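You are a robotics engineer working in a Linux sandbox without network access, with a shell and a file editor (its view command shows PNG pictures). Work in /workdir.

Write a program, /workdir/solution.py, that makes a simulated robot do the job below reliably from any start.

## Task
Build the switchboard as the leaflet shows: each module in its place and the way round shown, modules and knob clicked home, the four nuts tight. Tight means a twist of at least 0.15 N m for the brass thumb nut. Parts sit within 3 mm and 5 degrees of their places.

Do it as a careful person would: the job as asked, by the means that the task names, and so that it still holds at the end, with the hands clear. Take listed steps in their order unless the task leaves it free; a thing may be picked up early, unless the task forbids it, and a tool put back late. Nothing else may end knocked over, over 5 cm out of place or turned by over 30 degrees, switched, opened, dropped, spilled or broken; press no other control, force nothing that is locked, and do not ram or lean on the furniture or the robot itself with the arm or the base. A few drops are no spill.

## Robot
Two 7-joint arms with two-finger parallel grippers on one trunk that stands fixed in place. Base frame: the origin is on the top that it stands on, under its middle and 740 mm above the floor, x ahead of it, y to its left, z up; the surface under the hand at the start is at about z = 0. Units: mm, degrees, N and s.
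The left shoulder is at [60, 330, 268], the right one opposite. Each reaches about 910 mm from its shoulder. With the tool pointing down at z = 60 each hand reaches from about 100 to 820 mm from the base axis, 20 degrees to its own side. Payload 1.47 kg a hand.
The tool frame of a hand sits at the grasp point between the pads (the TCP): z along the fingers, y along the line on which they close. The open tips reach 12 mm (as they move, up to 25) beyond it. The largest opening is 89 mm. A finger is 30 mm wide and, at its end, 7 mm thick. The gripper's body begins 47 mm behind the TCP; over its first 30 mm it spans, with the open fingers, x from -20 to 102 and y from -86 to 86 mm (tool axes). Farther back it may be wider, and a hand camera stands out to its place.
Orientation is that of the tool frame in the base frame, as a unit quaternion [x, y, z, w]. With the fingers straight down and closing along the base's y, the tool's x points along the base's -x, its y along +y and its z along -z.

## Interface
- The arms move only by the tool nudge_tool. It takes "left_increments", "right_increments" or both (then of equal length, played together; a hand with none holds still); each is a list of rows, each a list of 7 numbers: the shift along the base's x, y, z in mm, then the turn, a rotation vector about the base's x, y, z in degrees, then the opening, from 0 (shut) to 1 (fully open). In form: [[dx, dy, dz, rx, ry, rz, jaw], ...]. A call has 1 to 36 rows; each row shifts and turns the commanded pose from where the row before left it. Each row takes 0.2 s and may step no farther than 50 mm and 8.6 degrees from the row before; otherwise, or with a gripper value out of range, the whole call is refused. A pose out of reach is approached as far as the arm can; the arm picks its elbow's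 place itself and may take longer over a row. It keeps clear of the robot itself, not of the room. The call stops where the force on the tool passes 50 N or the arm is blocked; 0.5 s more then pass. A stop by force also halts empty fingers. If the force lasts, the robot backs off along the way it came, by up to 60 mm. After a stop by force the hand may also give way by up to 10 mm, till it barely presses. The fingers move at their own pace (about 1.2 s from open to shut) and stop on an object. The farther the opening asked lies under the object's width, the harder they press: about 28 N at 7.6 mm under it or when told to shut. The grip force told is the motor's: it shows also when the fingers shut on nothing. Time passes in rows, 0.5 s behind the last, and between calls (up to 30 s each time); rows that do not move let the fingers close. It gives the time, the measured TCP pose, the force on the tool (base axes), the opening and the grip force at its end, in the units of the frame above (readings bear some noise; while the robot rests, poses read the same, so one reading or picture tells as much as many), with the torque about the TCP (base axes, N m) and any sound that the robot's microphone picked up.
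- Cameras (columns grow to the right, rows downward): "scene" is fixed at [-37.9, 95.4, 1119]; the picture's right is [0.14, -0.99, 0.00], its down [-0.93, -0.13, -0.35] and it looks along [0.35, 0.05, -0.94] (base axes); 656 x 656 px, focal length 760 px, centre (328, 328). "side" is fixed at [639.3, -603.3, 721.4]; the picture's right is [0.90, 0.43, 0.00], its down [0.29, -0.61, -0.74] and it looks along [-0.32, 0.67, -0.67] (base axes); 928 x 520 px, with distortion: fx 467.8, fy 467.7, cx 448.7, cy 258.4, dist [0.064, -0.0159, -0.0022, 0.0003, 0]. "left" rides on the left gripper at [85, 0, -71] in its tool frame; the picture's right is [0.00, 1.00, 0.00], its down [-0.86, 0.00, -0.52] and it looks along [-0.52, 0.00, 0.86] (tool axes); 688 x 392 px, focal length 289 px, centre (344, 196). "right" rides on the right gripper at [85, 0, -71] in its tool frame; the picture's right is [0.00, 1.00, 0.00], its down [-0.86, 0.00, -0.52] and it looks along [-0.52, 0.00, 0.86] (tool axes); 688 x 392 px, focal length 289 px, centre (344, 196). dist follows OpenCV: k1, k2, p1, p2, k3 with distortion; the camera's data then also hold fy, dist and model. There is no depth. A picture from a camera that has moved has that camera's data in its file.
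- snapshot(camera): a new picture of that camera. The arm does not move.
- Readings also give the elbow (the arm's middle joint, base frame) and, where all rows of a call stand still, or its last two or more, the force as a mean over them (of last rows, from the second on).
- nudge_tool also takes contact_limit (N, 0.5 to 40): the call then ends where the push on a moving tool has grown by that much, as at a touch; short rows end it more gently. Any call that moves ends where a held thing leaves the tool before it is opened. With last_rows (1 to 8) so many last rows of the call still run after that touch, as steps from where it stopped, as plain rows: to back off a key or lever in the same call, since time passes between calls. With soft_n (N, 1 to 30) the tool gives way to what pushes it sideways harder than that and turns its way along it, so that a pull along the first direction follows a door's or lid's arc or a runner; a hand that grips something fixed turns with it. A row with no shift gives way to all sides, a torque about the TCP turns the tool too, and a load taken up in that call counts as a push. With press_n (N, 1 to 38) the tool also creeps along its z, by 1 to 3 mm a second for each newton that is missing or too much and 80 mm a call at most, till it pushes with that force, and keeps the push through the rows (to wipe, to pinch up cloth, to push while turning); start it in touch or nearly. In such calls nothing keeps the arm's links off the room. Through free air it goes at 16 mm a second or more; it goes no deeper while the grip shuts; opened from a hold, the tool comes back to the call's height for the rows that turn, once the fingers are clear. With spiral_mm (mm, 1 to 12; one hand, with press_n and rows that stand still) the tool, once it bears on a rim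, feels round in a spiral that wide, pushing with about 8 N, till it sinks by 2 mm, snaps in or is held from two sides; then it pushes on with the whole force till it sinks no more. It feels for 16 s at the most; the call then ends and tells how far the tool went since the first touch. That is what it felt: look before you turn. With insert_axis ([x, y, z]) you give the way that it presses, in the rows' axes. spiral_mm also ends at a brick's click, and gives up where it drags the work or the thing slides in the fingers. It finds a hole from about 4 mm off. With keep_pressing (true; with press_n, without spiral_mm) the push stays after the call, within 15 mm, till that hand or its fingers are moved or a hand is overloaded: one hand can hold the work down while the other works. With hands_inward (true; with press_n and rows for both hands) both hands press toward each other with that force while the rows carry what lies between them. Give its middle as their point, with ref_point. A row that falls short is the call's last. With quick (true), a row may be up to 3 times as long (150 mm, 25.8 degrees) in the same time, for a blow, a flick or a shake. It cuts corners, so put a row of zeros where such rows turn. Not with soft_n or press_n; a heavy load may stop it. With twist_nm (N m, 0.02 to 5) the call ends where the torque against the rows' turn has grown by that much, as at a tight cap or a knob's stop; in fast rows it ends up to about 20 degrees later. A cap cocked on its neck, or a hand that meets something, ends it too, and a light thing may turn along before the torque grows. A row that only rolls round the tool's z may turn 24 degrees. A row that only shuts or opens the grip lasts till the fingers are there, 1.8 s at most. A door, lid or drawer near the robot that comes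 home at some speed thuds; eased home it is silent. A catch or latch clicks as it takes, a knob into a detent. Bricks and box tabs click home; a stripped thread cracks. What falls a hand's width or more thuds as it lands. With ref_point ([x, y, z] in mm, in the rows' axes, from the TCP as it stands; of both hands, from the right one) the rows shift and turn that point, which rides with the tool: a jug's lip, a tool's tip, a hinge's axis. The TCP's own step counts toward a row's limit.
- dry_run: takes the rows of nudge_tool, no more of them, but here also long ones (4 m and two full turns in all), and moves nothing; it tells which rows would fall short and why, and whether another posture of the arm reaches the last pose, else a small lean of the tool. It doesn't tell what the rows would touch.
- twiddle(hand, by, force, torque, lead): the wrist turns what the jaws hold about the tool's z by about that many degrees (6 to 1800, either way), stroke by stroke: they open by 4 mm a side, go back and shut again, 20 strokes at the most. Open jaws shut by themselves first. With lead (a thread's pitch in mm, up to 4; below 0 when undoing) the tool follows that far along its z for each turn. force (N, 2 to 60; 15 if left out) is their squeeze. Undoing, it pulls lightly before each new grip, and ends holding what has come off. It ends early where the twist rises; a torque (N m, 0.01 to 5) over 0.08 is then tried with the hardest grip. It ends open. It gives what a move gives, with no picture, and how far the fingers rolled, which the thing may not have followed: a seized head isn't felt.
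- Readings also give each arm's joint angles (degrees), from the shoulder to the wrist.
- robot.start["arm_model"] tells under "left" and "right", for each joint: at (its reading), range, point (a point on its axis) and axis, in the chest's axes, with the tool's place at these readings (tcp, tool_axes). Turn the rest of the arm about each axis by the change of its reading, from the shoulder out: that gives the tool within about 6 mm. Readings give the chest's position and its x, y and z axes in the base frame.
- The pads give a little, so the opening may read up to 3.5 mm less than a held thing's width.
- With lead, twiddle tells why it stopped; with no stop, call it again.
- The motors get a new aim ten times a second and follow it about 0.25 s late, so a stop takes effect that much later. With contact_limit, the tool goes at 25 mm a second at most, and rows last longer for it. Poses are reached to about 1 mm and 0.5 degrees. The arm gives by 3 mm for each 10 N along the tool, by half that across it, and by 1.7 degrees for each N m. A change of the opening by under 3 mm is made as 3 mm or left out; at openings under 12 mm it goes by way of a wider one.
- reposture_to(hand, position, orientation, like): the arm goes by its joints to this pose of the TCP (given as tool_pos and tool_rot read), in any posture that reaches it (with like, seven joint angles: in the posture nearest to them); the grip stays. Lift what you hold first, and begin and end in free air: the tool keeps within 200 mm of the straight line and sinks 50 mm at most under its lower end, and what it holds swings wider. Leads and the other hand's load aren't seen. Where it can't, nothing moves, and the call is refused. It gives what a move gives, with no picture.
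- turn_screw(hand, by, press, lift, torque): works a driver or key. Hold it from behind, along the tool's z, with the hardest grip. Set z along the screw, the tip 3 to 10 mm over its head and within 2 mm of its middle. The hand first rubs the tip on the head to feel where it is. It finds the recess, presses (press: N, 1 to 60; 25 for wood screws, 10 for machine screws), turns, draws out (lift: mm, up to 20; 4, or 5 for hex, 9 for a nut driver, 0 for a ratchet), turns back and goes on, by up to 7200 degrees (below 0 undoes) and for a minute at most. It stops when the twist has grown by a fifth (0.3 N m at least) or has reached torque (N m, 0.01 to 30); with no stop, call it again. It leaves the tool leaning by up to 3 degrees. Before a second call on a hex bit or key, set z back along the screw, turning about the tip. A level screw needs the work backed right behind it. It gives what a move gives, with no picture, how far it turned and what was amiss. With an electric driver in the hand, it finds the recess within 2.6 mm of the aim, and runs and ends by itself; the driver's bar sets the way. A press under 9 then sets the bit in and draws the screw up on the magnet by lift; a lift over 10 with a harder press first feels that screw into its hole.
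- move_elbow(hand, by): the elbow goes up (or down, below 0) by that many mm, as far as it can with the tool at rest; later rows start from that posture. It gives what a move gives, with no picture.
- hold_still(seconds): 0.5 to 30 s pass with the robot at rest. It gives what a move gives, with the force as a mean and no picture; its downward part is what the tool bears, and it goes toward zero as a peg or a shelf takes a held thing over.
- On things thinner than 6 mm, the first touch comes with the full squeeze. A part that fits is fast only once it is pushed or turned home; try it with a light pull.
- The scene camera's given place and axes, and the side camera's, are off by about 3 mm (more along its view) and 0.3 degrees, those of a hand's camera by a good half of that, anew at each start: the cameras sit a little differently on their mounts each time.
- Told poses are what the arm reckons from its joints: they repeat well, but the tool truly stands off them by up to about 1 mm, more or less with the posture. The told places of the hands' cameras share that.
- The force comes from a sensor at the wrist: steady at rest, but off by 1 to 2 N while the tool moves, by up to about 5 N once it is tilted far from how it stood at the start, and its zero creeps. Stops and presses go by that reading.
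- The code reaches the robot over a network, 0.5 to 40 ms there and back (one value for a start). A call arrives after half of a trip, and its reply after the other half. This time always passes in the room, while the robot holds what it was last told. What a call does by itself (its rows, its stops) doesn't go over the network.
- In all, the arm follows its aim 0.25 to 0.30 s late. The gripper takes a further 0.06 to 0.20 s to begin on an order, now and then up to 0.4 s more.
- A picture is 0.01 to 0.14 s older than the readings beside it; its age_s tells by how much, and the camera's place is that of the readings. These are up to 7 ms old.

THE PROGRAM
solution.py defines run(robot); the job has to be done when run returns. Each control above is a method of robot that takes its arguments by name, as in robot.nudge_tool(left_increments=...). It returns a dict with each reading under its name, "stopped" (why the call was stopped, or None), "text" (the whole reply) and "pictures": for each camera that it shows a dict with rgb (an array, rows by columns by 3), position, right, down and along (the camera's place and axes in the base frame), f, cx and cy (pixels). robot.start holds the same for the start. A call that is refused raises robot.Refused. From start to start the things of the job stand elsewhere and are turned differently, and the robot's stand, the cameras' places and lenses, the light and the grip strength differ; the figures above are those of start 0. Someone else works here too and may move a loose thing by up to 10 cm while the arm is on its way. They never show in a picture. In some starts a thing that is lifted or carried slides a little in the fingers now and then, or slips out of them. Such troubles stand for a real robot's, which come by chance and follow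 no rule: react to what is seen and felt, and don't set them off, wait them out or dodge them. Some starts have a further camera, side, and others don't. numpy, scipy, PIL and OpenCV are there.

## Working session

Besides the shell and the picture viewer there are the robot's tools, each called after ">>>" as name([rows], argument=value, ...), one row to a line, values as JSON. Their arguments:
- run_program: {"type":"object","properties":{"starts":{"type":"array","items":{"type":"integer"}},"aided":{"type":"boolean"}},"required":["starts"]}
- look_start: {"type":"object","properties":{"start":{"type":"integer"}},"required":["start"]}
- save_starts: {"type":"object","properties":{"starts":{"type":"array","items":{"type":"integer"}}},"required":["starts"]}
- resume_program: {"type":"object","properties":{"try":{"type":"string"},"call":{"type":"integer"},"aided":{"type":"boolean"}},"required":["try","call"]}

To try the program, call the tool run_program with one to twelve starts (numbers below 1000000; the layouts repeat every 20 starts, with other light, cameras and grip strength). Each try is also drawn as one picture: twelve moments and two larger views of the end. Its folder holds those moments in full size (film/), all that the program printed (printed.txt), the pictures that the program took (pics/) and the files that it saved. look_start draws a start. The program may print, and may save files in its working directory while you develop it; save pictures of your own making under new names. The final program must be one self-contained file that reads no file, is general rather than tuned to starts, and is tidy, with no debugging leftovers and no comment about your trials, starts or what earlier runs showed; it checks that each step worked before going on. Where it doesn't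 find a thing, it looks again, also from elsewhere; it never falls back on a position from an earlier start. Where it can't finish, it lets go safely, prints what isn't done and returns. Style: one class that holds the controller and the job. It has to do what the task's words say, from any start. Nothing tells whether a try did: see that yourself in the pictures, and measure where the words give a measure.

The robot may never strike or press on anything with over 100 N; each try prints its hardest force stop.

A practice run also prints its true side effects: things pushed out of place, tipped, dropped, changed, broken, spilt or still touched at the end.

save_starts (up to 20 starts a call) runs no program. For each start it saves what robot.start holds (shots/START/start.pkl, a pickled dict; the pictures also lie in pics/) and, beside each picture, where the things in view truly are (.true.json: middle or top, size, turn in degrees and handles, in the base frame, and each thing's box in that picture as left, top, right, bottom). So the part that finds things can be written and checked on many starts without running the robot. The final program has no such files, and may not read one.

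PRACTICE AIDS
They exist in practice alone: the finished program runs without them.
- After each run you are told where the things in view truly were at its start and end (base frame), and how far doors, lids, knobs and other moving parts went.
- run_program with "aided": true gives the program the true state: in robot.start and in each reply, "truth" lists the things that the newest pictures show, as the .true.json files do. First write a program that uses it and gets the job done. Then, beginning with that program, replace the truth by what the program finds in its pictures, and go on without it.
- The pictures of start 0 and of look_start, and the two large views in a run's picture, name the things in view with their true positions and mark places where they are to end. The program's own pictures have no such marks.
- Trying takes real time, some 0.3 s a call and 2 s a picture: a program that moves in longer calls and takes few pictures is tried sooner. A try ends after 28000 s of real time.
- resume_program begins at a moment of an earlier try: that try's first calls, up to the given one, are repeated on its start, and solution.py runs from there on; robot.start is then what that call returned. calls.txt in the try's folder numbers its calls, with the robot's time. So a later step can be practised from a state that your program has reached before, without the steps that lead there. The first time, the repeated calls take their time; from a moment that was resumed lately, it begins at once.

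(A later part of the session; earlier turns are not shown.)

```bash
cd /workdir; wc -l src/*.py; ls dev runs | head -100
```

```text
  154 src/a_head.py
  163 src/b1_shapes.py
  153 src/b2_edges.py
  196 src/b3_colours.py
  228 src/c_body.py
  197 src/e1_moves.py
  209 src/e2_looks.py
  369 src/e3_job.py
 1669 total
dev:
base.py
build.sh
dbg.py
dbg2.py
dbg3.py
dbg4.py
dbg5.py
dbg6.py
dims.py
dims2.py
dump.py
e1.py
e10.py
e11.py
e12.py
e13.py
e14.py
e15.py
e16.py
e2.py
e3.py
e4.py
e5.py
e6.py
e7.py
e8.py
e9.py
ed.py
feat.pkl
geo.py
geo2.py
grips.py
hov.py
kin.py
lab.py
labels.pkl
lg.sh
mont.py
mounts.pkl
offline.py
press.py
prof.py
rect.py
rp.py
shp.py
sol.py
spy.py
spy.sh
t1.py
t10.py
t11.py
t12.py
t13.py
t14.py
t15.py
t16.py
t17.py
t18.py
t19.py
t2.py
t3.py
t4.py
t5.py
t6.pkl
t6.py
t7.pkl
t7.py
t8.py
t9.py

runs:
002_start4
003_start0
004_start0
005_start0
006_start21
006_start24
007_start110
007_start13
007_start2
007_start29
007_start3
007_start37
007_start47
007_start55
007_start72
007_start99
008_start0
009_start0
010_start0
011_start0
012_start0
013_start0
014_start0
015_start0
016_start0
017_start0
018_start0
018_start3
```

```bash
cd /workdir; cat src/a_head.py src/b1_shapes.py
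```

```text
"""Builds the modular switchboard that the leaflet shows, with two arms and their hand cameras.

Lengths are mm, angles degrees, poses 4 x 4 matrices in the base frame. A part's own frame has its
origin under its middle, z out of its face and y toward the top of the leaflet's view from above.
"""
from contextlib import suppress
from functools import lru_cache
from heapq import heappop, heappush
from itertools import count, product
from types import SimpleNamespace as Record

import cv2
import numpy as np
from scipy.spatial import ConvexHull
from scipy.spatial.transform import Rotation

HANDS = ("left", "right")
UP = np.array([0.0, 0.0, 1.0])
FULL_OPENING = 89.0
DOWNWARD = np.diag([-1.0, 1.0, -1.0, 1.0])
CAMERA_PLACE = np.array([85.0, 0.0, -71.0])
CAMERA_LEAN = 31.07
HOVER = 80.0
ELBOW_ROOM = 45.0
LINK_RADIUS = 62.0
# The shifts and turns that are open to a thing which lies flat, and to one which lies anyhow.
FLAT, ANYHOW = np.array([1, 1, 0, 0, 0, 1]), np.ones(6)

BOX_TOP, GRID_TOP, COVER_TOP, STUD_TOP, STRIP_TOP = 40.0, 46.0, 51.0, 66.0, 14.0
BODY_HEIGHT, CAP_TOP, KNOB_TOP, NUT_TOP = 18.0, 28.0, 16.0, 22.0
PLATE = (250.0, 170.0)
STUDS = ((-110, 68), (110, -68), (110, 68), (-110, -68))
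WIDE = ("charger", "fan", "socket")
NARROW = ("lamp", "breaker", "rocker")
ROUND = ("knob", "nut")
PLATES = ("grid", "cover")
# The leaflet's steps 3 to 5: each module with the middle of its slot on the grid.
SLOTS = (("charger", 0, -37), ("fan", 0, 37), ("socket", -45, -37), ("socket", 45, -37),
         ("lamp", -56.25, 37), ("breaker", -78.75, 37),
         ("rocker", -33.75, 37), ("rocker", 33.75, 37), ("rocker", 56.25, 37),
         ("rocker", 78.75, 37), ("rocker", -78.75, -37), ("rocker", 78.75, -37))
# The leaflet's steps 2 to 8: each part with its place on the box.
STEPS = (("grid", 0, 0, BOX_TOP), *((*slot, GRID_TOP - BODY_HEIGHT) for slot in SLOTS),
         ("knob", 0, 37, GRID_TOP - BODY_HEIGHT + CAP_TOP), ("cover", 0, 0, GRID_TOP),
         *(("nut", *stud, COVER_TOP) for stud in STUDS))
STOCK = {"charger": 1, "fan": 1, "socket": 2, "lamp": 1, "breaker": 1, "rocker": 6, "knob": 1, "nut": 4}

# How each material differs from the green mat around it, as the mean and the spread of three
# logarithms: red against blue, green against both, and brightness.
COLOURS = {"black": ((0.06, -0.12, -0.9), (0.08, 0.07, 0.5)), "white": ((0.11, -0.15, 0.6), (0.045, 0.04, 0.4)),
           "grey": ((0.0, -0.15, 0.1), (0.04, 0.04, 0.35)), "blue": ((-0.52, -0.13, 0.05), (0.13, 0.05, 0.45)),
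           "red": ((1.0, -0.44, -0.4), (0.38, 0.15, 0.5)), "orange": ((1.3, -0.05, -0.3), (0.35, 0.1, 0.5)),
           "brass": ((1.2, 0.15, 0.0), (0.35, 0.15, 0.7)), "wood": ((0.6, -0.16, -0.35), (0.18, 0.07, 0.55)),
           "beige": ((0.34, -0.1, 0.7), (0.07, 0.04, 0.3))}
MATERIALS = tuple(COLOURS)


# ---------------------------------------------------------------- poses

def pose(place=(0, 0, 0), yaw=0.0, pitch=0.0, roll=0.0):
    (sy, sp, sr), (cy, cp, cr) = (f(np.radians([yaw, pitch, roll])) for f in (np.sin, np.cos))
    return np.array([[cy * cp, cy * sp * sr - sy * cr, cy * sp * cr + sy * sr, place[0]],
                     [sy * cp, sy * sp * sr + cy * cr, sy * sp * cr - cy * sr, place[1]],
                     [-sp, cp * sr, cp * cr, place[2]], [0, 0, 0, 1]])


def tool_pose(place, yaw=0.0, pitch=0.0, roll=0.0):
    """A hand's pose; with all angles zero it points down and its camera is toward the robot."""
    return pose(place, yaw, pitch, roll) @ DOWNWARD


def camera_at(place, yaw, lean=0.0):
    """A hand's pose in which its camera is at a place and looks down, or by lean more toward the fingers."""
    tool = tool_pose((0, 0, 0), yaw, CAMERA_LEAN - lean)
    return shifted(tool, place - apply(tool, CAMERA_PLACE))


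def tool_numbers(tool):
    """The place, yaw, pitch and roll that give this pose in tool_pose."""
    m = tool @ DOWNWARD
    angles = np.arctan2(m[1, 0], m[0, 0]), -np.arcsin(np.clip(m[2, 0], -1, 1)), np.arctan2(m[2, 1], m[2, 2])
    return np.r_[tool[:3, 3], np.degrees(angles)]


def inverse(frame):
    result = np.eye(4)
    result[:3, :3] = frame[:3, :3].T
    result[:3, 3] = -frame[:3, :3].T @ frame[:3, 3]
    return result


def apply(frame, points):
    return np.asarray(points, float) @ frame[:3, :3].T + frame[:3, 3]


def shifted(frame, by):
    result = frame.copy()
    result[:3, 3] += by
    return result


def turned(frame, angle, about):
    """The pose turned about the upright through a point."""
    return pose(about, angle) @ shifted(frame, -np.asarray(about))


def upright(frame):
    """The pose of a thing that stands on the table, nearest to this one."""
    return pose(frame[:3, 3] * (1, 1, 0), heading(frame[:, 0]))


def small_move(step):
    """The pose made of a shift and a rotation vector."""
    result = pose(step[:3])
    result[:3, :3] = Rotation.from_rotvec(step[3:], degrees=True).as_matrix()
    return result


def stepped(frames, steps, middle):
    """Each of the poses after each of the steps: a shift, and a rotation vector about the thing's middle."""
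    result = np.repeat(frames[:, None], len(steps), 1)
    result[..., :3, :3] = Rotation.from_rotvec(steps[:, 3:], degrees=True).as_matrix() @ result[..., :3, :3]
    result[..., :3, 3] += steps[:, :3] + (frames[:, None, :3, :3] - result[..., :3, :3]) @ middle
    return result


def difference(start, end):
    """The shift and rotation vector, in the base's axes, that lead from one pose to another."""
    turn = Rotation.from_matrix(end[:3, :3] @ start[:3, :3].T).as_rotvec(degrees=True)
    return np.r_[end[:3, 3] - start[:3, 3], turn]


def lattice(reach, spacing):
    """Level offsets in a square pattern, out to this distance."""
    steps = np.arange(-reach, reach + 1, spacing)
    offsets = np.array(list(product(steps, steps, [0.0])))
    return offsets[norm(offsets) < 1.2 * reach]


def heading(vector):
    return np.degrees(np.arctan2(vector[1], vector[0]))


def wrap(angle):
    return (angle + 180) % 360 - 180


def norm(vectors):
    return np.linalg.norm(vectors, axis=-1)


def unit(vectors):
    return vectors / (norm(vectors)[..., None] + 1e-12)



# ---------------------------------------------------------------- shapes

def oblong(width, height, x=0.0, y=0.0):
    return np.array([[-1, -1], [1, -1], [1, 1], [-1, 1]]) * [width / 2, height / 2] + [x, y]


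def disc(diameter, x=0.0, y=0.0):
    angles = np.linspace(0, 2 * np.pi, 16, endpoint=False)
    return np.c_[np.cos(angles), np.sin(angles)] * diameter * 0.507 + [x, y]


def ring(outline, height):
    return np.c_[outline, np.full(len(outline), height)]


def edge_rows(start, end, faces, spacing, smooth=False):
    """Points along an edge, each with the edge's way and the normals of the two faces that meet there."""
    count = max(1, round(norm(end - start) / spacing))
    return [np.r_[start + (end - start) * (i + 0.5) / count, unit(end - start), faces[0], faces[1], smooth]
            for i in range(count)]


def face_rows(polygon, normal, material, spacing):
    """Points all over a face, each with the face's normal, its share of the area and its material."""
    axes = np.array([unit(polygon[1] - polygon[0]), unit(np.cross(normal, polygon[1] - polygon[0]))])
    flat = (polygon - polygon[0]) @ axes.T
    low, size = flat.min(0), np.ptp(flat, axis=0)
    counts = np.ceil(size / spacing).astype(int)
    cells = low + (np.argwhere(np.ones(counts)) + 0.5) * size / counts
    return [np.r_[polygon[0] + cell @ axes, normal, np.prod(size / counts), MATERIALS.index(material)]
            for cell in cells[within(flat, cells)]]


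def within(outline, points):
    sides, offsets = np.roll(outline, -1, 0) - outline, points[:, None] - outline
    return (sides[:, 0] * offsets[..., 1] >= sides[:, 1] * offsets[..., 0]).all(1)


def prism(outline, bottom, top, material, top_outline=None, spacing=2.0):
    """A convex solid between two level outlines."""
    low, high = ring(outline, bottom), ring(outline if top_outline is None else top_outline, top)
    sides = unit(np.cross(low - np.roll(low, 1, 0), high - low))
    edges, faces = [], face_rows(high, UP, material, spacing) + face_rows(low[::-1], -UP, material, spacing)
    for i, side in enumerate(sides):
        edges += edge_rows(high[i - 1], high[i], (UP, side), spacing) + edge_rows(low[i - 1], low[i], (-UP, side), spacing)
        edges += edge_rows(low[i - 1], high[i - 1], (sides[i - 1], side), spacing, smooth=len(sides) > 4)
        faces += face_rows(np.array([low[i - 1], low[i], high[i], high[i - 1]]), side, material, spacing)
    planes = np.c_[np.vstack([sides, UP, -UP]), -np.r_[(sides * low).sum(1), top, -bottom]]
    return Record(edges=np.array(edges), faces=np.array(faces), solids=[planes], corners=np.vstack([low, high]))


def marked(shape, outlines, height, material=None, spacing=2.0):
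    """The shape with patches of another material on a level face; without a material they are openings."""
    edges, faces = list(shape.edges), shape.faces.copy()
    normal = UP if height == shape.corners[:, 2].max() else -UP
    for outline in outlines:
        border = ring(outline, height)
        edges += [row for i in range(len(border)) for row in edge_rows(border[i - 1], border[i], (normal, normal), spacing)]
        inside = within(outline, faces[:, :2]) & (np.abs(faces[:, 2] - height) < 0.01)
        if material:
            faces[inside, 7] = MATERIALS.index(material)
        else:
            faces = faces[~inside]
    return Record(edges=np.array(edges), faces=faces, solids=shape.solids, corners=shape.corners)


def moved(shape, frame):
    def carry(rows, vectors):
        turned = [rows[:, 3 * i:3 * i + 3] @ frame[:3, :3].T for i in range(1, vectors + 1)]
        return np.hstack([apply(frame, rows[:, :3]), *turned, rows[:, 3 * vectors + 3:]])
    return Record(edges=carry(shape.edges, 3), faces=carry(shape.faces, 1), corners=apply(frame, shape.corners),
                  solids=[planes @ inverse(frame) for planes in shape.solids])


def joined(*shapes):
    solids = [planes for shape in shapes for planes in shape.solids]
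    faces = np.vstack([shape.faces for shape in shapes])
    outside = faces[:, :3] + 0.1 * faces[:, 3:6]
    faces = faces[np.all([(outside @ planes[:, :3].T + planes[:, 3]).max(1) > 0 for planes in solids], axis=0)]
    return Record(edges=np.vstack([shape.edges for shape in shapes]), solids=solids,
                  faces=np.random.default_rng(0).permutation(faces), corners=np.vstack([s.corners for s in shapes]))


def module_shape(kind):
    body, cap = (41.1, 44.4) if kind in WIDE else (18.7, 22)
    colour = {"charger": "grey", "fan": "blue", "lamp": "red", "breaker": "black"}.get(kind, "white")
    face = prism(oblong(cap, 44.6), BODY_HEIGHT, CAP_TOP, colour)
    back = prism(oblong(body - 4.6, 33.8), 0, 3, "black", oblong(body, 38.4))
    parts = [marked(back, [oblong(8, 7, 0, y) for y in (-11, 11)], 0, "brass"),
             prism(oblong(body, 38.4), 3, BODY_HEIGHT, "black")]
    if kind == "charger":
        face = marked(face, [oblong(13.2, 5.35, 0, y) for y in (-9.2, 9.2)], CAP_TOP, "black")
    elif kind == "socket":
        pins = (8, 0, 9.5), (5.25, -10.2, -2.6), (5.25, 10.2, -2.6), (6.6, -9.45, -13.6), (6.6, 9.45, -13.6)
        face = marked(face, [disc(*pin) for pin in pins], CAP_TOP, "black")
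    elif kind == "fan":
        parts.append(prism(disc(5.8), CAP_TOP, 37, "grey"))
    elif kind == "lamp":
        parts.append(prism(disc(14), CAP_TOP, 32, "red", disc(8)))
    elif kind == "breaker":
        parts.append(prism(oblong(11.3, 7.7, 0, -9), CAP_TOP, 35, "orange"))
    else:
        paddle = marked(prism(oblong(18.2, 40.3), -4, 0, "white"), [oblong(10, 4, 0, 14.5)], 0, "red")
        parts.append(moved(paddle, pose((0, 0, 30.5), roll=-4)))
    return joined(face, *parts)


def openings_of(kind):
    if kind == "grid":
        return [oblong(41.85 if module in WIDE else 19.35, 39.3, x, y) for module, x, y in SLOTS]
    return [oblong(181, 46.3, 0, y) for y in (-37, 37)] if kind == "cover" else []


@lru_cache(None)
def shape_of(kind):
    """The shape of a kind of thing; a number stands for the box with that many of the steps done."""
    if isinstance(kind, int):
        box = marked(prism(oblong(*PLATE), 0, BOX_TOP, "wood", spacing=5), [oblong(194.4, 138.6)], BOX_TOP, "wood", 5)
        studs = [prism(disc(4.6, *stud), BOX_TOP, STUD_TOP - 1.5, "brass") for stud in STUDS]
        return joined(box, *studs, *(moved(shape_of(part), pose(place)) for part, *place in STEPS[:kind]))
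    if kind == "knob":
        return joined(prism(disc(26), 0, 14.2, "black"), prism(disc(26), 14.2, 16, "black", disc(22.5)))
    if kind == "nut":
        head = marked(prism(disc(22), 10.5, NUT_TOP, "brass"), [disc(4.9)], NUT_TOP, "black")
        return joined(prism(disc(14.8), 0, 10.5, "brass"), head)
    if kind in PLATES:
        thickness, material = (GRID_TOP - BOX_TOP, "grey") if kind == "grid" else (COVER_TOP - GRID_TOP, "beige")
        holes = openings_of(kind) + [disc(5.6, *stud) for stud in STUDS]
        plate = marked(prism(oblong(*PLATE), 0, thickness, material, spacing=5), holes, thickness, spacing=5)
        bars = ((250, 27.7, 0, 0), (250, 24.9, 0, 72.6), (250, 24.9, 0, -72.6), (34.5, 170, 107.8, 0), (34.5, 170, -107.8, 0))
        if kind == "cover":
            plate.solids = [prism(oblong(*bar), 0, thickness, material, spacing=50).solids[0] for bar in bars]
        return joined(plate)
    if kind == "leaflet":
        return joined(prism(oblong(160, 420, 80), 0, 267, "white", oblong(6, 420, 157), spacing=15))
    return module_shape(kind)


@lru_cache(None)
def rests_of(kind):
    """The poses in which a part can lie on the table, its middle over the origin; upright comes first."""
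    if kind not in STOCK:
        return [pose()]
    points = shape_of(kind).corners
    middle, planes, rests = middle_of(kind), ConvexHull(points).equations, []
    downs = [-UP, (-1, 0, 0), UP] + ([] if kind in ROUND else [(1, 0, 0), (0, 1, 0), (0, -1, 0)])
    for down in downs:
        plane = planes[np.argmax((planes[:, :3] @ down) / -(planes[:, :3] @ middle + planes[:, 3]))]
        rest = pose()
        rest[:3, :3] = Rotation.align_vectors([-UP], [plane[:3]])[0].as_matrix()
        rests.append(shifted(rest, [*-apply(rest, middle)[:2], -plane[3]]))
    return rests


def middle_of(kind):
    return UP * (16 if kind in WIDE + NARROW else {"knob": KNOB_TOP / 2, "nut": 13}.get(kind, 0))


def like_turns(kind):
    """The turns about its own z that leave a thing as it was."""
    return range(0, 360, 30) if kind in ROUND else (0, 180) if kind in (0, "cover", "charger", "fan", "lamp") else (0,)
```

```bash
cd /workdir; cat src/b2_edges.py
```

```text
# ---------------------------------------------------------------- fitting shapes to edges in pictures

def make_view(picture, mount):
    told = pose(picture["position"])
    told[:3, :3] = Rotation.from_matrix(np.c_[picture["right"], picture["down"], picture["along"]]).as_matrix()
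    rgb = cv2.GaussianBlur(picture["rgb"].astype(np.float32), (0, 0), 0.7)
    usable = np.pad(np.ones(np.subtract(rgb.shape[:2], 6), np.uint8), 3)
    return Record(camera=told @ mount, focal=picture["f"], rgb=rgb, usable=usable,
                  centre=np.array([picture["cx"], picture["cy"]]) - 0.5)


def project(view, points):
    """The pixels of points that are given in the camera's own frame."""
    return points[..., :2] / points[..., 2:].clip(1) * view.focal + view.centre


def pixel_index(view, pixels):
    """Rows and columns for looking pixels up; those outside the picture land on its unusable border."""
    rows, columns = view.usable.shape
    return (pixels[..., 1] + 0.5).clip(0, rows - 1).astype(int), (pixels[..., 0] + 0.5).clip(0, columns - 1).astype(int)


def silhouette(view, points, margin):
    """The mask of the convex body with these corners, widened by so many pixels."""
    points, mask = apply(inverse(view.camera), points), np.zeros_like(view.usable)
    ahead, behind = points[points[:, 2] >= 15], points[points[:, 2] < 15, None]
    if len(ahead):
        cuts = ahead + (behind - ahead) * (ahead[:, 2:] - 15) / (ahead[:, 2:] - behind[..., 2:])
        hull = cv2.convexHull(project(view, np.vstack([ahead, *cuts])).round().astype(np.int32))
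        cv2.fillConvexPoly(mask, hull, 1)
        cv2.polylines(mask, [hull], True, 1, 2 * margin + 1)
    return mask > 0


def covered(view, kind, frame, margin):
    """The mask of what a thing hides; a plate's openings stay free."""
    mask = silhouette(view, apply(frame, shape_of(kind).corners), margin)
    for outline in openings_of(kind):
        below, above = (silhouette(view, apply(frame, ring(outline, height)), 0) for height in (0, 6))
        mask &= cv2.erode(np.uint8(below & above), np.ones((2 * margin + 1,) * 2, np.uint8)) == 0
    return mask


def in_sight(shape, points, eye):
    """Which of the points on a shape aren't hidden from the eye by the shape itself."""
    rays, clear = unit(eye - points), np.ones(len(points), bool)
    for planes in shape.solids:
        gap, rate = -(points @ planes[:, :3].T + planes[:, 3] + 0.05), rays @ planes[:, :3].T + 1e-9
        enter, leave = np.where(rate < 0, gap / rate, 0.1).max(1), np.where(rate > 0, gap / rate, 1e9).min(1)
        clear &= enter.clip(0.1) >= leave
    return clear


def seen_edges(view, shape, frame):
    """The visible edge points of a shape at this pose in the camera's frame, their pixels and normals."""
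    eye, edges = inverse(frame)[:3, 3], shape.edges
    first, second = (((eye - edges[:, :3]) * edges[:, i:i + 3]).sum(1) > 0 for i in (6, 9))
    pixels = project(view, apply(frame, edges[:, :3]))
    keep = np.where(edges[:, 12] > 0, first != second, first | second) & (view.usable[pixel_index(view, pixels)] > 0)
    keep[keep] = in_sight(shape, edges[keep, :3], eye)
    edges, pixels = edges[keep], pixels[keep]
    along = unit(project(view, apply(frame, edges[:, :3] + 0.1 * edges[:, 3:6])) - pixels)
    return edges[:, :3], pixels, along[:, ::-1] * [1, -1]


def edge_profiles(view, pixels, normals, reach):
    """How sharply the picture changes across each edge point, in quarter pixels from -reach to reach."""
    offsets = np.arange(-4 * reach - 3, 4 * reach + 4)[:, None] / 4
    colours = 0
    for aside in (-1, 0, 1):
        at = ((pixels + aside * normals[:, ::-1] * [1, -1])[:, None] + offsets * normals[:, None]).astype(np.float32)
        colours = colours + cv2.remap(view.rgb, at[..., 0], at[..., 1], cv2.INTER_CUBIC, borderMode=cv2.BORDER_REPLICATE) / 3
    return norm(colours[:, 6:] - colours[:, :-6]) / np.sqrt(4 * colours[:, 3:-3].mean(2).clip(8) + 50)


def measure_edges(views, shape, placing, values, spread, reach):
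    """Edge profiles in all views, and how far each edge point moves across itself with each value."""
    profiles, rates = [np.zeros((0, 8 * reach + 1))], [np.zeros((0, len(values)))]
    for view in views:
        points, pixels, normals = seen_edges(view, shape, placing(view, values))
        if len(points):
            profiles.append(edge_profiles(view, pixels, normals, reach))
            moves = [project(view, apply(placing(view, values + step), points)) - pixels for step in np.diag(spread) / 100]
            rates.append((np.array(moves) * normals).sum(2).T * 100)
    return np.vstack(profiles), np.vstack(rates)


def best_shift(profiles, rates):
    """The change of the values, within one spread each, that lays most edge points on edges."""
    random, best = np.random.default_rng(0), np.zeros((1, rates.shape[1]))
    strength, rows = np.tanh(profiles / 3), np.arange(len(profiles))
    for width in (1, 0.35, 0.15):
        tries = np.vstack([best, (best + random.uniform(-width, width, (900 // len(best), *best.shape)).clip(-1, 1)).reshape(-1, best.shape[1])])
        columns = (4 * tries @ rates.T + profiles.shape[1] / 2).clip(0, profiles.shape[1] - 1).astype(int)
        best = tries[np.argsort(-strength[rows, columns].mean(1))[:12]]
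    return best[0]


def align(views, shape, placing, spread, search=True):
    """Fits the values of placing(view, values), which gives the shape's pose in a view's camera frame.

    Returns them with the share of the visible edge points that lie on an edge.
    """
    values, spread = np.zeros(len(spread)), np.array(spread, float)
    if search:
        profiles, rates = measure_edges(views, shape, placing, values, spread, 16)
        values += best_shift(profiles, rates) * spread if len(rates) else 0
    for reach in (3, 2, 2):
        profiles, rates = measure_edges(views, shape, placing, values, spread, reach)
        if len(rates) < 12:
            return values, 0.0
        offsets, rows = np.arange(1 - 4 * reach, 4 * reach) / 4, np.arange(len(rates))
        before, middle, after = profiles[:, :-2], profiles[:, 1:-1], profiles[:, 2:]
        peaks = ((middle >= before) & (middle > after)) * middle
        i = (np.sqrt(peaks) * np.exp(-(offsets / reach) ** 2)).argmax(1)
        found = offsets[i] + ((before - after) / (before - 2 * middle + after).clip(None, -1e-6))[rows, i].clip(-1, 1) / 8
        trust, step = np.tanh(peaks[rows, i]) ** 2, np.zeros(len(values))
        for _ in range(5):
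            weights = trust / (1 + ((found - rates @ step) / (0.25 * reach)) ** 2)
            step = np.linalg.solve((rates.T * weights) @ rates + np.eye(len(values)), (rates.T * weights) @ found - values / spread)
        values += step * spread
    return values, float(np.mean(trust * np.exp(-((found - rates @ step) / 0.9) ** 2)))


def fit_in_place(views, kind, frame, spread):
    """A thing's pose after shifts and turns of about these spreads; those without a spread are left out."""
    def shoved(values):
        return stepped(frame[None], (values @ np.eye(6)[spread > 0])[None], middle_of(kind))[0, 0]

    values, quality = align(views, shape_of(kind), lambda view, v: inverse(view.camera) @ shoved(v), spread[spread > 0])
    return shoved(values), quality


def fit_in_hand(view, shape, tool, grip, slack):
    """A held thing's pose in the tool frame: between the pads it can slide and swing by about slack."""
    def slipped(values):
        return pose(UP * 18) @ small_move(values) @ shifted(grip, UP * -18)

    values, quality = align([view], shape, lambda view, v: inverse(view.camera) @ tool @ slipped(v),
                            (slack, 0.8, slack, 0.6, 1.5 * slack, 0.6))
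    return slipped(values), quality


def fit_mount(views, shape, frame):
    """How a hand's camera truly sits on its mount, from views of one level thing with the hand turned."""
    def slid(values):
        return frame @ pose((*values[:2], 0), values[2])

    values, quality = align(views, shape, lambda view, v: inverse(view.camera @ small_move(v[3:])) @ slid(v),
                            (2, 2, 0.5, 2, 2, 4, 0.25, 0.25, 0.25), search=False)
    return slid(values), small_move(values[3:]), quality
```

```bash
cd /workdir; cat src/b3_colours.py
```

```text
# ---------------------------------------------------------------- finding things by their colours

def colour_features(view):
    return np.log(view.rgb + 4) @ np.float32([[1, -0.5, 1 / 3], [0, 1, 1 / 3], [-1, -0.5, 1 / 3]])


def mat_colour(view):
    """The hue that the mat has in this camera: that of the greenest large part of the picture."""
    hues = colour_features(view)[::3, ::3, :2].reshape(-1, 2)
    return np.median(hues[hues[:, 1] > np.percentile(hues[:, 1], 93) - 0.05], axis=0)


def weigh_colours(view, hue):
    """Adds where the mat is seen, and for each material how much each pixel speaks for it, from -1 to 1."""
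    def spread_out(values):
        small = cv2.resize(values, None, fx=1 / 8, fy=1 / 8, interpolation=cv2.INTER_AREA)
        return cv2.resize(cv2.GaussianBlur(small, (0, 0), 4), values.shape[::-1])

    def like_mat(hues):
        return 1 / (1 + np.square(hues / np.float32([0.11, 0.07])).sum(2) ** 3)

    features = colour_features(view) - np.float32([*hue, 0])
    weights = like_mat(features[..., :2]) * view.usable + np.float32(1e-4)
    features[..., 2] -= spread_out(weights * features[..., 2]) / spread_out(weights)
    dark = 0.5 - np.tanh(5 * (features[..., 2] + 0.95)) / 2
    mat = like_mat(features[..., :2] + features[..., 2:].clip(-0.8, 0) * np.float32([0.09, 0.04])) * (1 - dark)
    view.mat = cv2.morphologyEx((mat > 0.5) * view.usable, cv2.MORPH_OPEN, np.ones((7, 7), np.uint8))
    view.foreign, view.evidence = mat < 0.5, np.empty((len(COLOURS), *mat.shape), np.float32)
    for layer, (material, (mean, spread)) in zip(view.evidence, COLOURS.items()):
        alike = 1 / (1 + (np.square((features - np.float32(mean)) / np.float32(spread)).sum(2) / 8) ** 2)
        if material == "black":
            alike = np.maximum(alike, dark * (features[..., 1] > -0.25))
        elif material == "brass":
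            alike = np.maximum(alike, 0.7 * (features[..., 2] > 0.8) * (features[..., 0] > 0.18))
        layer[:] = (1 - mat) * (1.2 * alike - 0.2) - mat
    view.open = view.usable.copy()


def on_level(view, pixels, height):
    """Where the rays through these pixels meet a level; rays that don't are taken very far."""
    rays = np.c_[(pixels - view.centre) / view.focal, np.ones(len(pixels))] @ view.camera[:3, :3].T
    return view.camera[:3, 3] + rays * (height - view.camera[2, 3]) / rays[:, 2:].clip(None, -1e-3)


def support(views, faces, frames):
    """For a shape at each of many poses: the summed evidence under its faces, and their pixels in view and in all."""
    result = np.zeros((3, len(frames)))
    for view in views:
        seen = (inverse(view.camera) @ frames).astype(np.float32)
        turn = seen[:, :3, :3].transpose(0, 2, 1)
        points = faces[:, :3].astype(np.float32) @ turn + seen[:, None, :3, 3]
        facing = -(points * (faces[:, 3:6].astype(np.float32) @ turn)).sum(2)
        areas = faces[:, 6] * facing.clip(0) * view.focal ** 2 / points[..., 2].clip(60) ** 3
        index = pixel_index(view, project(view, points))
        counted = areas * view.open[index]
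        result += [(counted * view.evidence[(faces[:, 7].astype(int), *index)]).sum(1), counted.sum(1), areas.sum(1)]
    return result


def placed(frame, places, yaws):
    """A pose over the origin, brought to each of the places with each of the turns."""
    steps = np.array([[*place, 0, 0, yaw] for yaw in yaws for place in places], float)
    return stepped(frame[None], steps, inverse(frame)[:3, 3])[0].reshape(len(yaws), -1, 4, 4)


def climb(views, kind, frames, steps, keep, samples):
    """Moves each guess toward better support, in ever smaller steps, and keeps the best of them."""
    faces = shape_of(kind).faces
    faces = faces[:samples] * np.r_[np.ones(6), max(1, len(faces) / samples), 1]
    moves = np.vstack([np.zeros(6), np.diag(steps)[steps > 0], -np.diag(steps)[steps > 0]])
    for scale, share in ((1, 1), (1, 1), (1, 0.6), (0.6, 0.6), (0.6, 0.6), (0.4, 0.6), (0.25, 0.6), (0.15, 0)):
        for _ in range(len(moves) // 6):
            tries = stepped(frames, scale * moves, middle_of(kind))
            scores = support(views, faces, tries.reshape(-1, 4, 4))[0].reshape(len(frames), -1)
            frames = tries[np.arange(len(frames)), scores.argmax(1)]
        order = np.argsort(-scores.max(1))[:max(keep, int(len(frames) * share))]
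        frames, best = frames[order], scores[order].max(1)
    return list(zip(best, frames))


def is_usual(kind, frame):
    """Whether the thing stands upright or, being narrow, lies on its side."""
    return frame[2, 2] > 0.9 or (kind in NARROW and abs(frame[2, 0]) > 0.9)


def seen_faces(view, kind, frame):
    shape, eye = shape_of(kind), apply(inverse(frame), view.camera[:3, 3])
    faces = shape.faces[((eye - shape.faces[:, :3]) * shape.faces[:, 3:6]).sum(1) > 0]
    return faces[in_sight(shape, faces[:, :3], eye)]


def discounted(view, things):
    """The view, in which the colours that known things have speak for nothing else."""
    evidence = view.evidence.copy()
    for thing in things:
        faces = seen_faces(view, thing.kind, thing.frame)
        pixels = project(view, apply(inverse(view.camera) @ thing.frame, faces[:, :3]))
        for material in set(faces[:, 7].astype(int)):
            mask = np.zeros_like(view.usable)
            mask[pixel_index(view, pixels[faces[:, 7] == material])] = 1
            np.minimum(evidence[material], 0, out=evidence[material], where=cv2.dilate(mask, np.ones((9, 9), np.uint8)) > 0)
    return Record(**{**vars(view), "evidence": evidence})


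def appraised(views, kind, frame, quality):
    """A thing at this pose, with how well its colours bear it out and how much of it is shown."""
    evidence, shown, whole = sum(support([view], seen_faces(view, kind, frame), frame[None])[:, 0] for view in views)
    return Record(kind=kind, frame=frame, quality=quality, match=evidence / (shown + 1), shown=shown / (whole + 1),
                  score=evidence * quality * (1 if is_usual(kind, frame) else 0.65),
                  seen_from=min(norm(view.camera[:3, 3] - frame[:3, 3]) for view in views))


def judged(views, kind, frame, shift, turn, freedom=FLAT):
    return appraised(views, kind, *fit_in_place(views, kind, frame, np.repeat([shift, turn], 3) * freedom))


def is_sound(thing):
    return thing.match > 0.4 and thing.quality > (0.33 if thing.kind in STOCK else 0.25)


def centre(thing):
    return apply(thing.frame, middle_of(thing.kind))


def nearest_like(kind, frame, other):
    """Of the poses in which a thing is just as in this one, the nearest to another."""
    return min((frame @ pose(yaw=turn) for turn in like_turns(kind)), key=lambda like: norm(difference(like, other)))


def best_of(things):
    return max(things, key=lambda thing: thing.score)


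def identified(views, thing):
    """The best of all modules that have this one's outline, each tried every way round."""
    thing = judged(views, thing.kind, thing.frame, 3, 6 if thing.kind in STOCK else 1.5)
    if thing.kind not in WIDE + NARROW:
        return thing
    kinds = WIDE if thing.kind in WIDE else NARROW
    turns = range(0, 360, 90 if thing.kind in WIDE and abs(thing.frame[2, 2]) > 0.9 else 180)
    return best_of(judged(views, kind, thing.frame @ pose(yaw=turn), 1, 1.5) for kind in kinds for turn in turns)


def recognise(views, place):
    """The small part that best explains what the views show at this place on the table."""
    guesses = []
    for kind in STOCK:
        for rest in rests_of(kind):
            yaws = [0] if kind in ROUND and abs(rest[2, 2]) > 0.9 else range(0, 360, 30)
            starts = placed(rest, [place * (1, 1, 0)], yaws)[:, 0]
            score, frame = climb(views, kind, starts, np.repeat([5, 12], 3) * FLAT, 1, 260)[0]
            guesses.append((score * (1 if is_usual(kind, rest) else 0.75), kind, frame))
    things = []
    for _, kind, frame in sorted(guesses, key=lambda guess: -guess[0])[:7]:
        things += [judged(views, kind, turned(frame, turn, apply(frame, middle_of(kind))), 3, 6) for turn in (0, 180)]
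    return identified(views, best_of(things))


def search(views, kind, places, yaws, freedom=FLAT):
    """The poses that best explain a thing of known kind, which rests near one of the places and turns."""
    faces, starts = shape_of(kind).faces[:120], []
    for frames in (frames for rest in rests_of(kind) for frames in placed(rest, places, yaws)):
        starts += list(frames[np.argsort(-support(views, faces, frames)[0])[:3]])
    steps, keep, samples = ((4, 10), 10, 260) if kind in STOCK else ((12, 6), 3, 1500)
    return [frame for _, frame in climb(views, kind, np.array(starts), np.repeat(steps, 3) * freedom, keep, samples)]


def find_large(views, kind, places, yaws=range(0, 180, 20), freedom=FLAT):
    """The box, a plate or the leaflet."""
    turns = (0,) if kind in (0, "cover", "leaflet") else (0, 180)
    return best_of(judged(views, kind, frame @ pose(yaw=turn), 5, 2, freedom)
                   for frame in search(views, kind, places, yaws, freedom) for turn in turns)


def find_askew(views, kind, places, known):
    """A thing that has fallen, and may lie at any tilt on the known ones."""
    telling = [discounted(view, known) for view in views]
    if kind in PLATES:
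        found = find_large(telling, kind, places, range(0, 180, 15), ANYHOW)
    else:
        turns = [0] if kind in ROUND else range(0, 360, 90 if kind in WIDE else 180)
        found = best_of(judged(telling, kind, frame @ pose(yaw=turn), 2.5, 6, ANYHOW)
                        for frame in search(telling, kind, places, range(0, 360, 30), ANYHOW) for turn in turns)
    return judged(views, kind, found.frame, 1.5, 3 if kind in STOCK else 1, ANYHOW)


def blobs(view, farthest):
    """The places on the table of what is in view, not the mat and not yet explained; the largest first."""
    spots = cv2.morphologyEx(view.foreign * view.open, cv2.MORPH_OPEN, np.ones((5, 5), np.uint8))
    _, _, stats, pixels = cv2.connectedComponentsWithStats(spots)
    places = on_level(view, pixels[1:], 12)
    ranges = norm(places - view.camera[:3, 3])
    areas = stats[1:, cv2.CC_STAT_AREA] * (apply(inverse(view.camera), places)[:, 2] / view.focal) ** 3 * view.focal / ranges
    return [places[i] for i in np.argsort(-areas) if areas[i] > 170 and ranges[i] < farthest]
```

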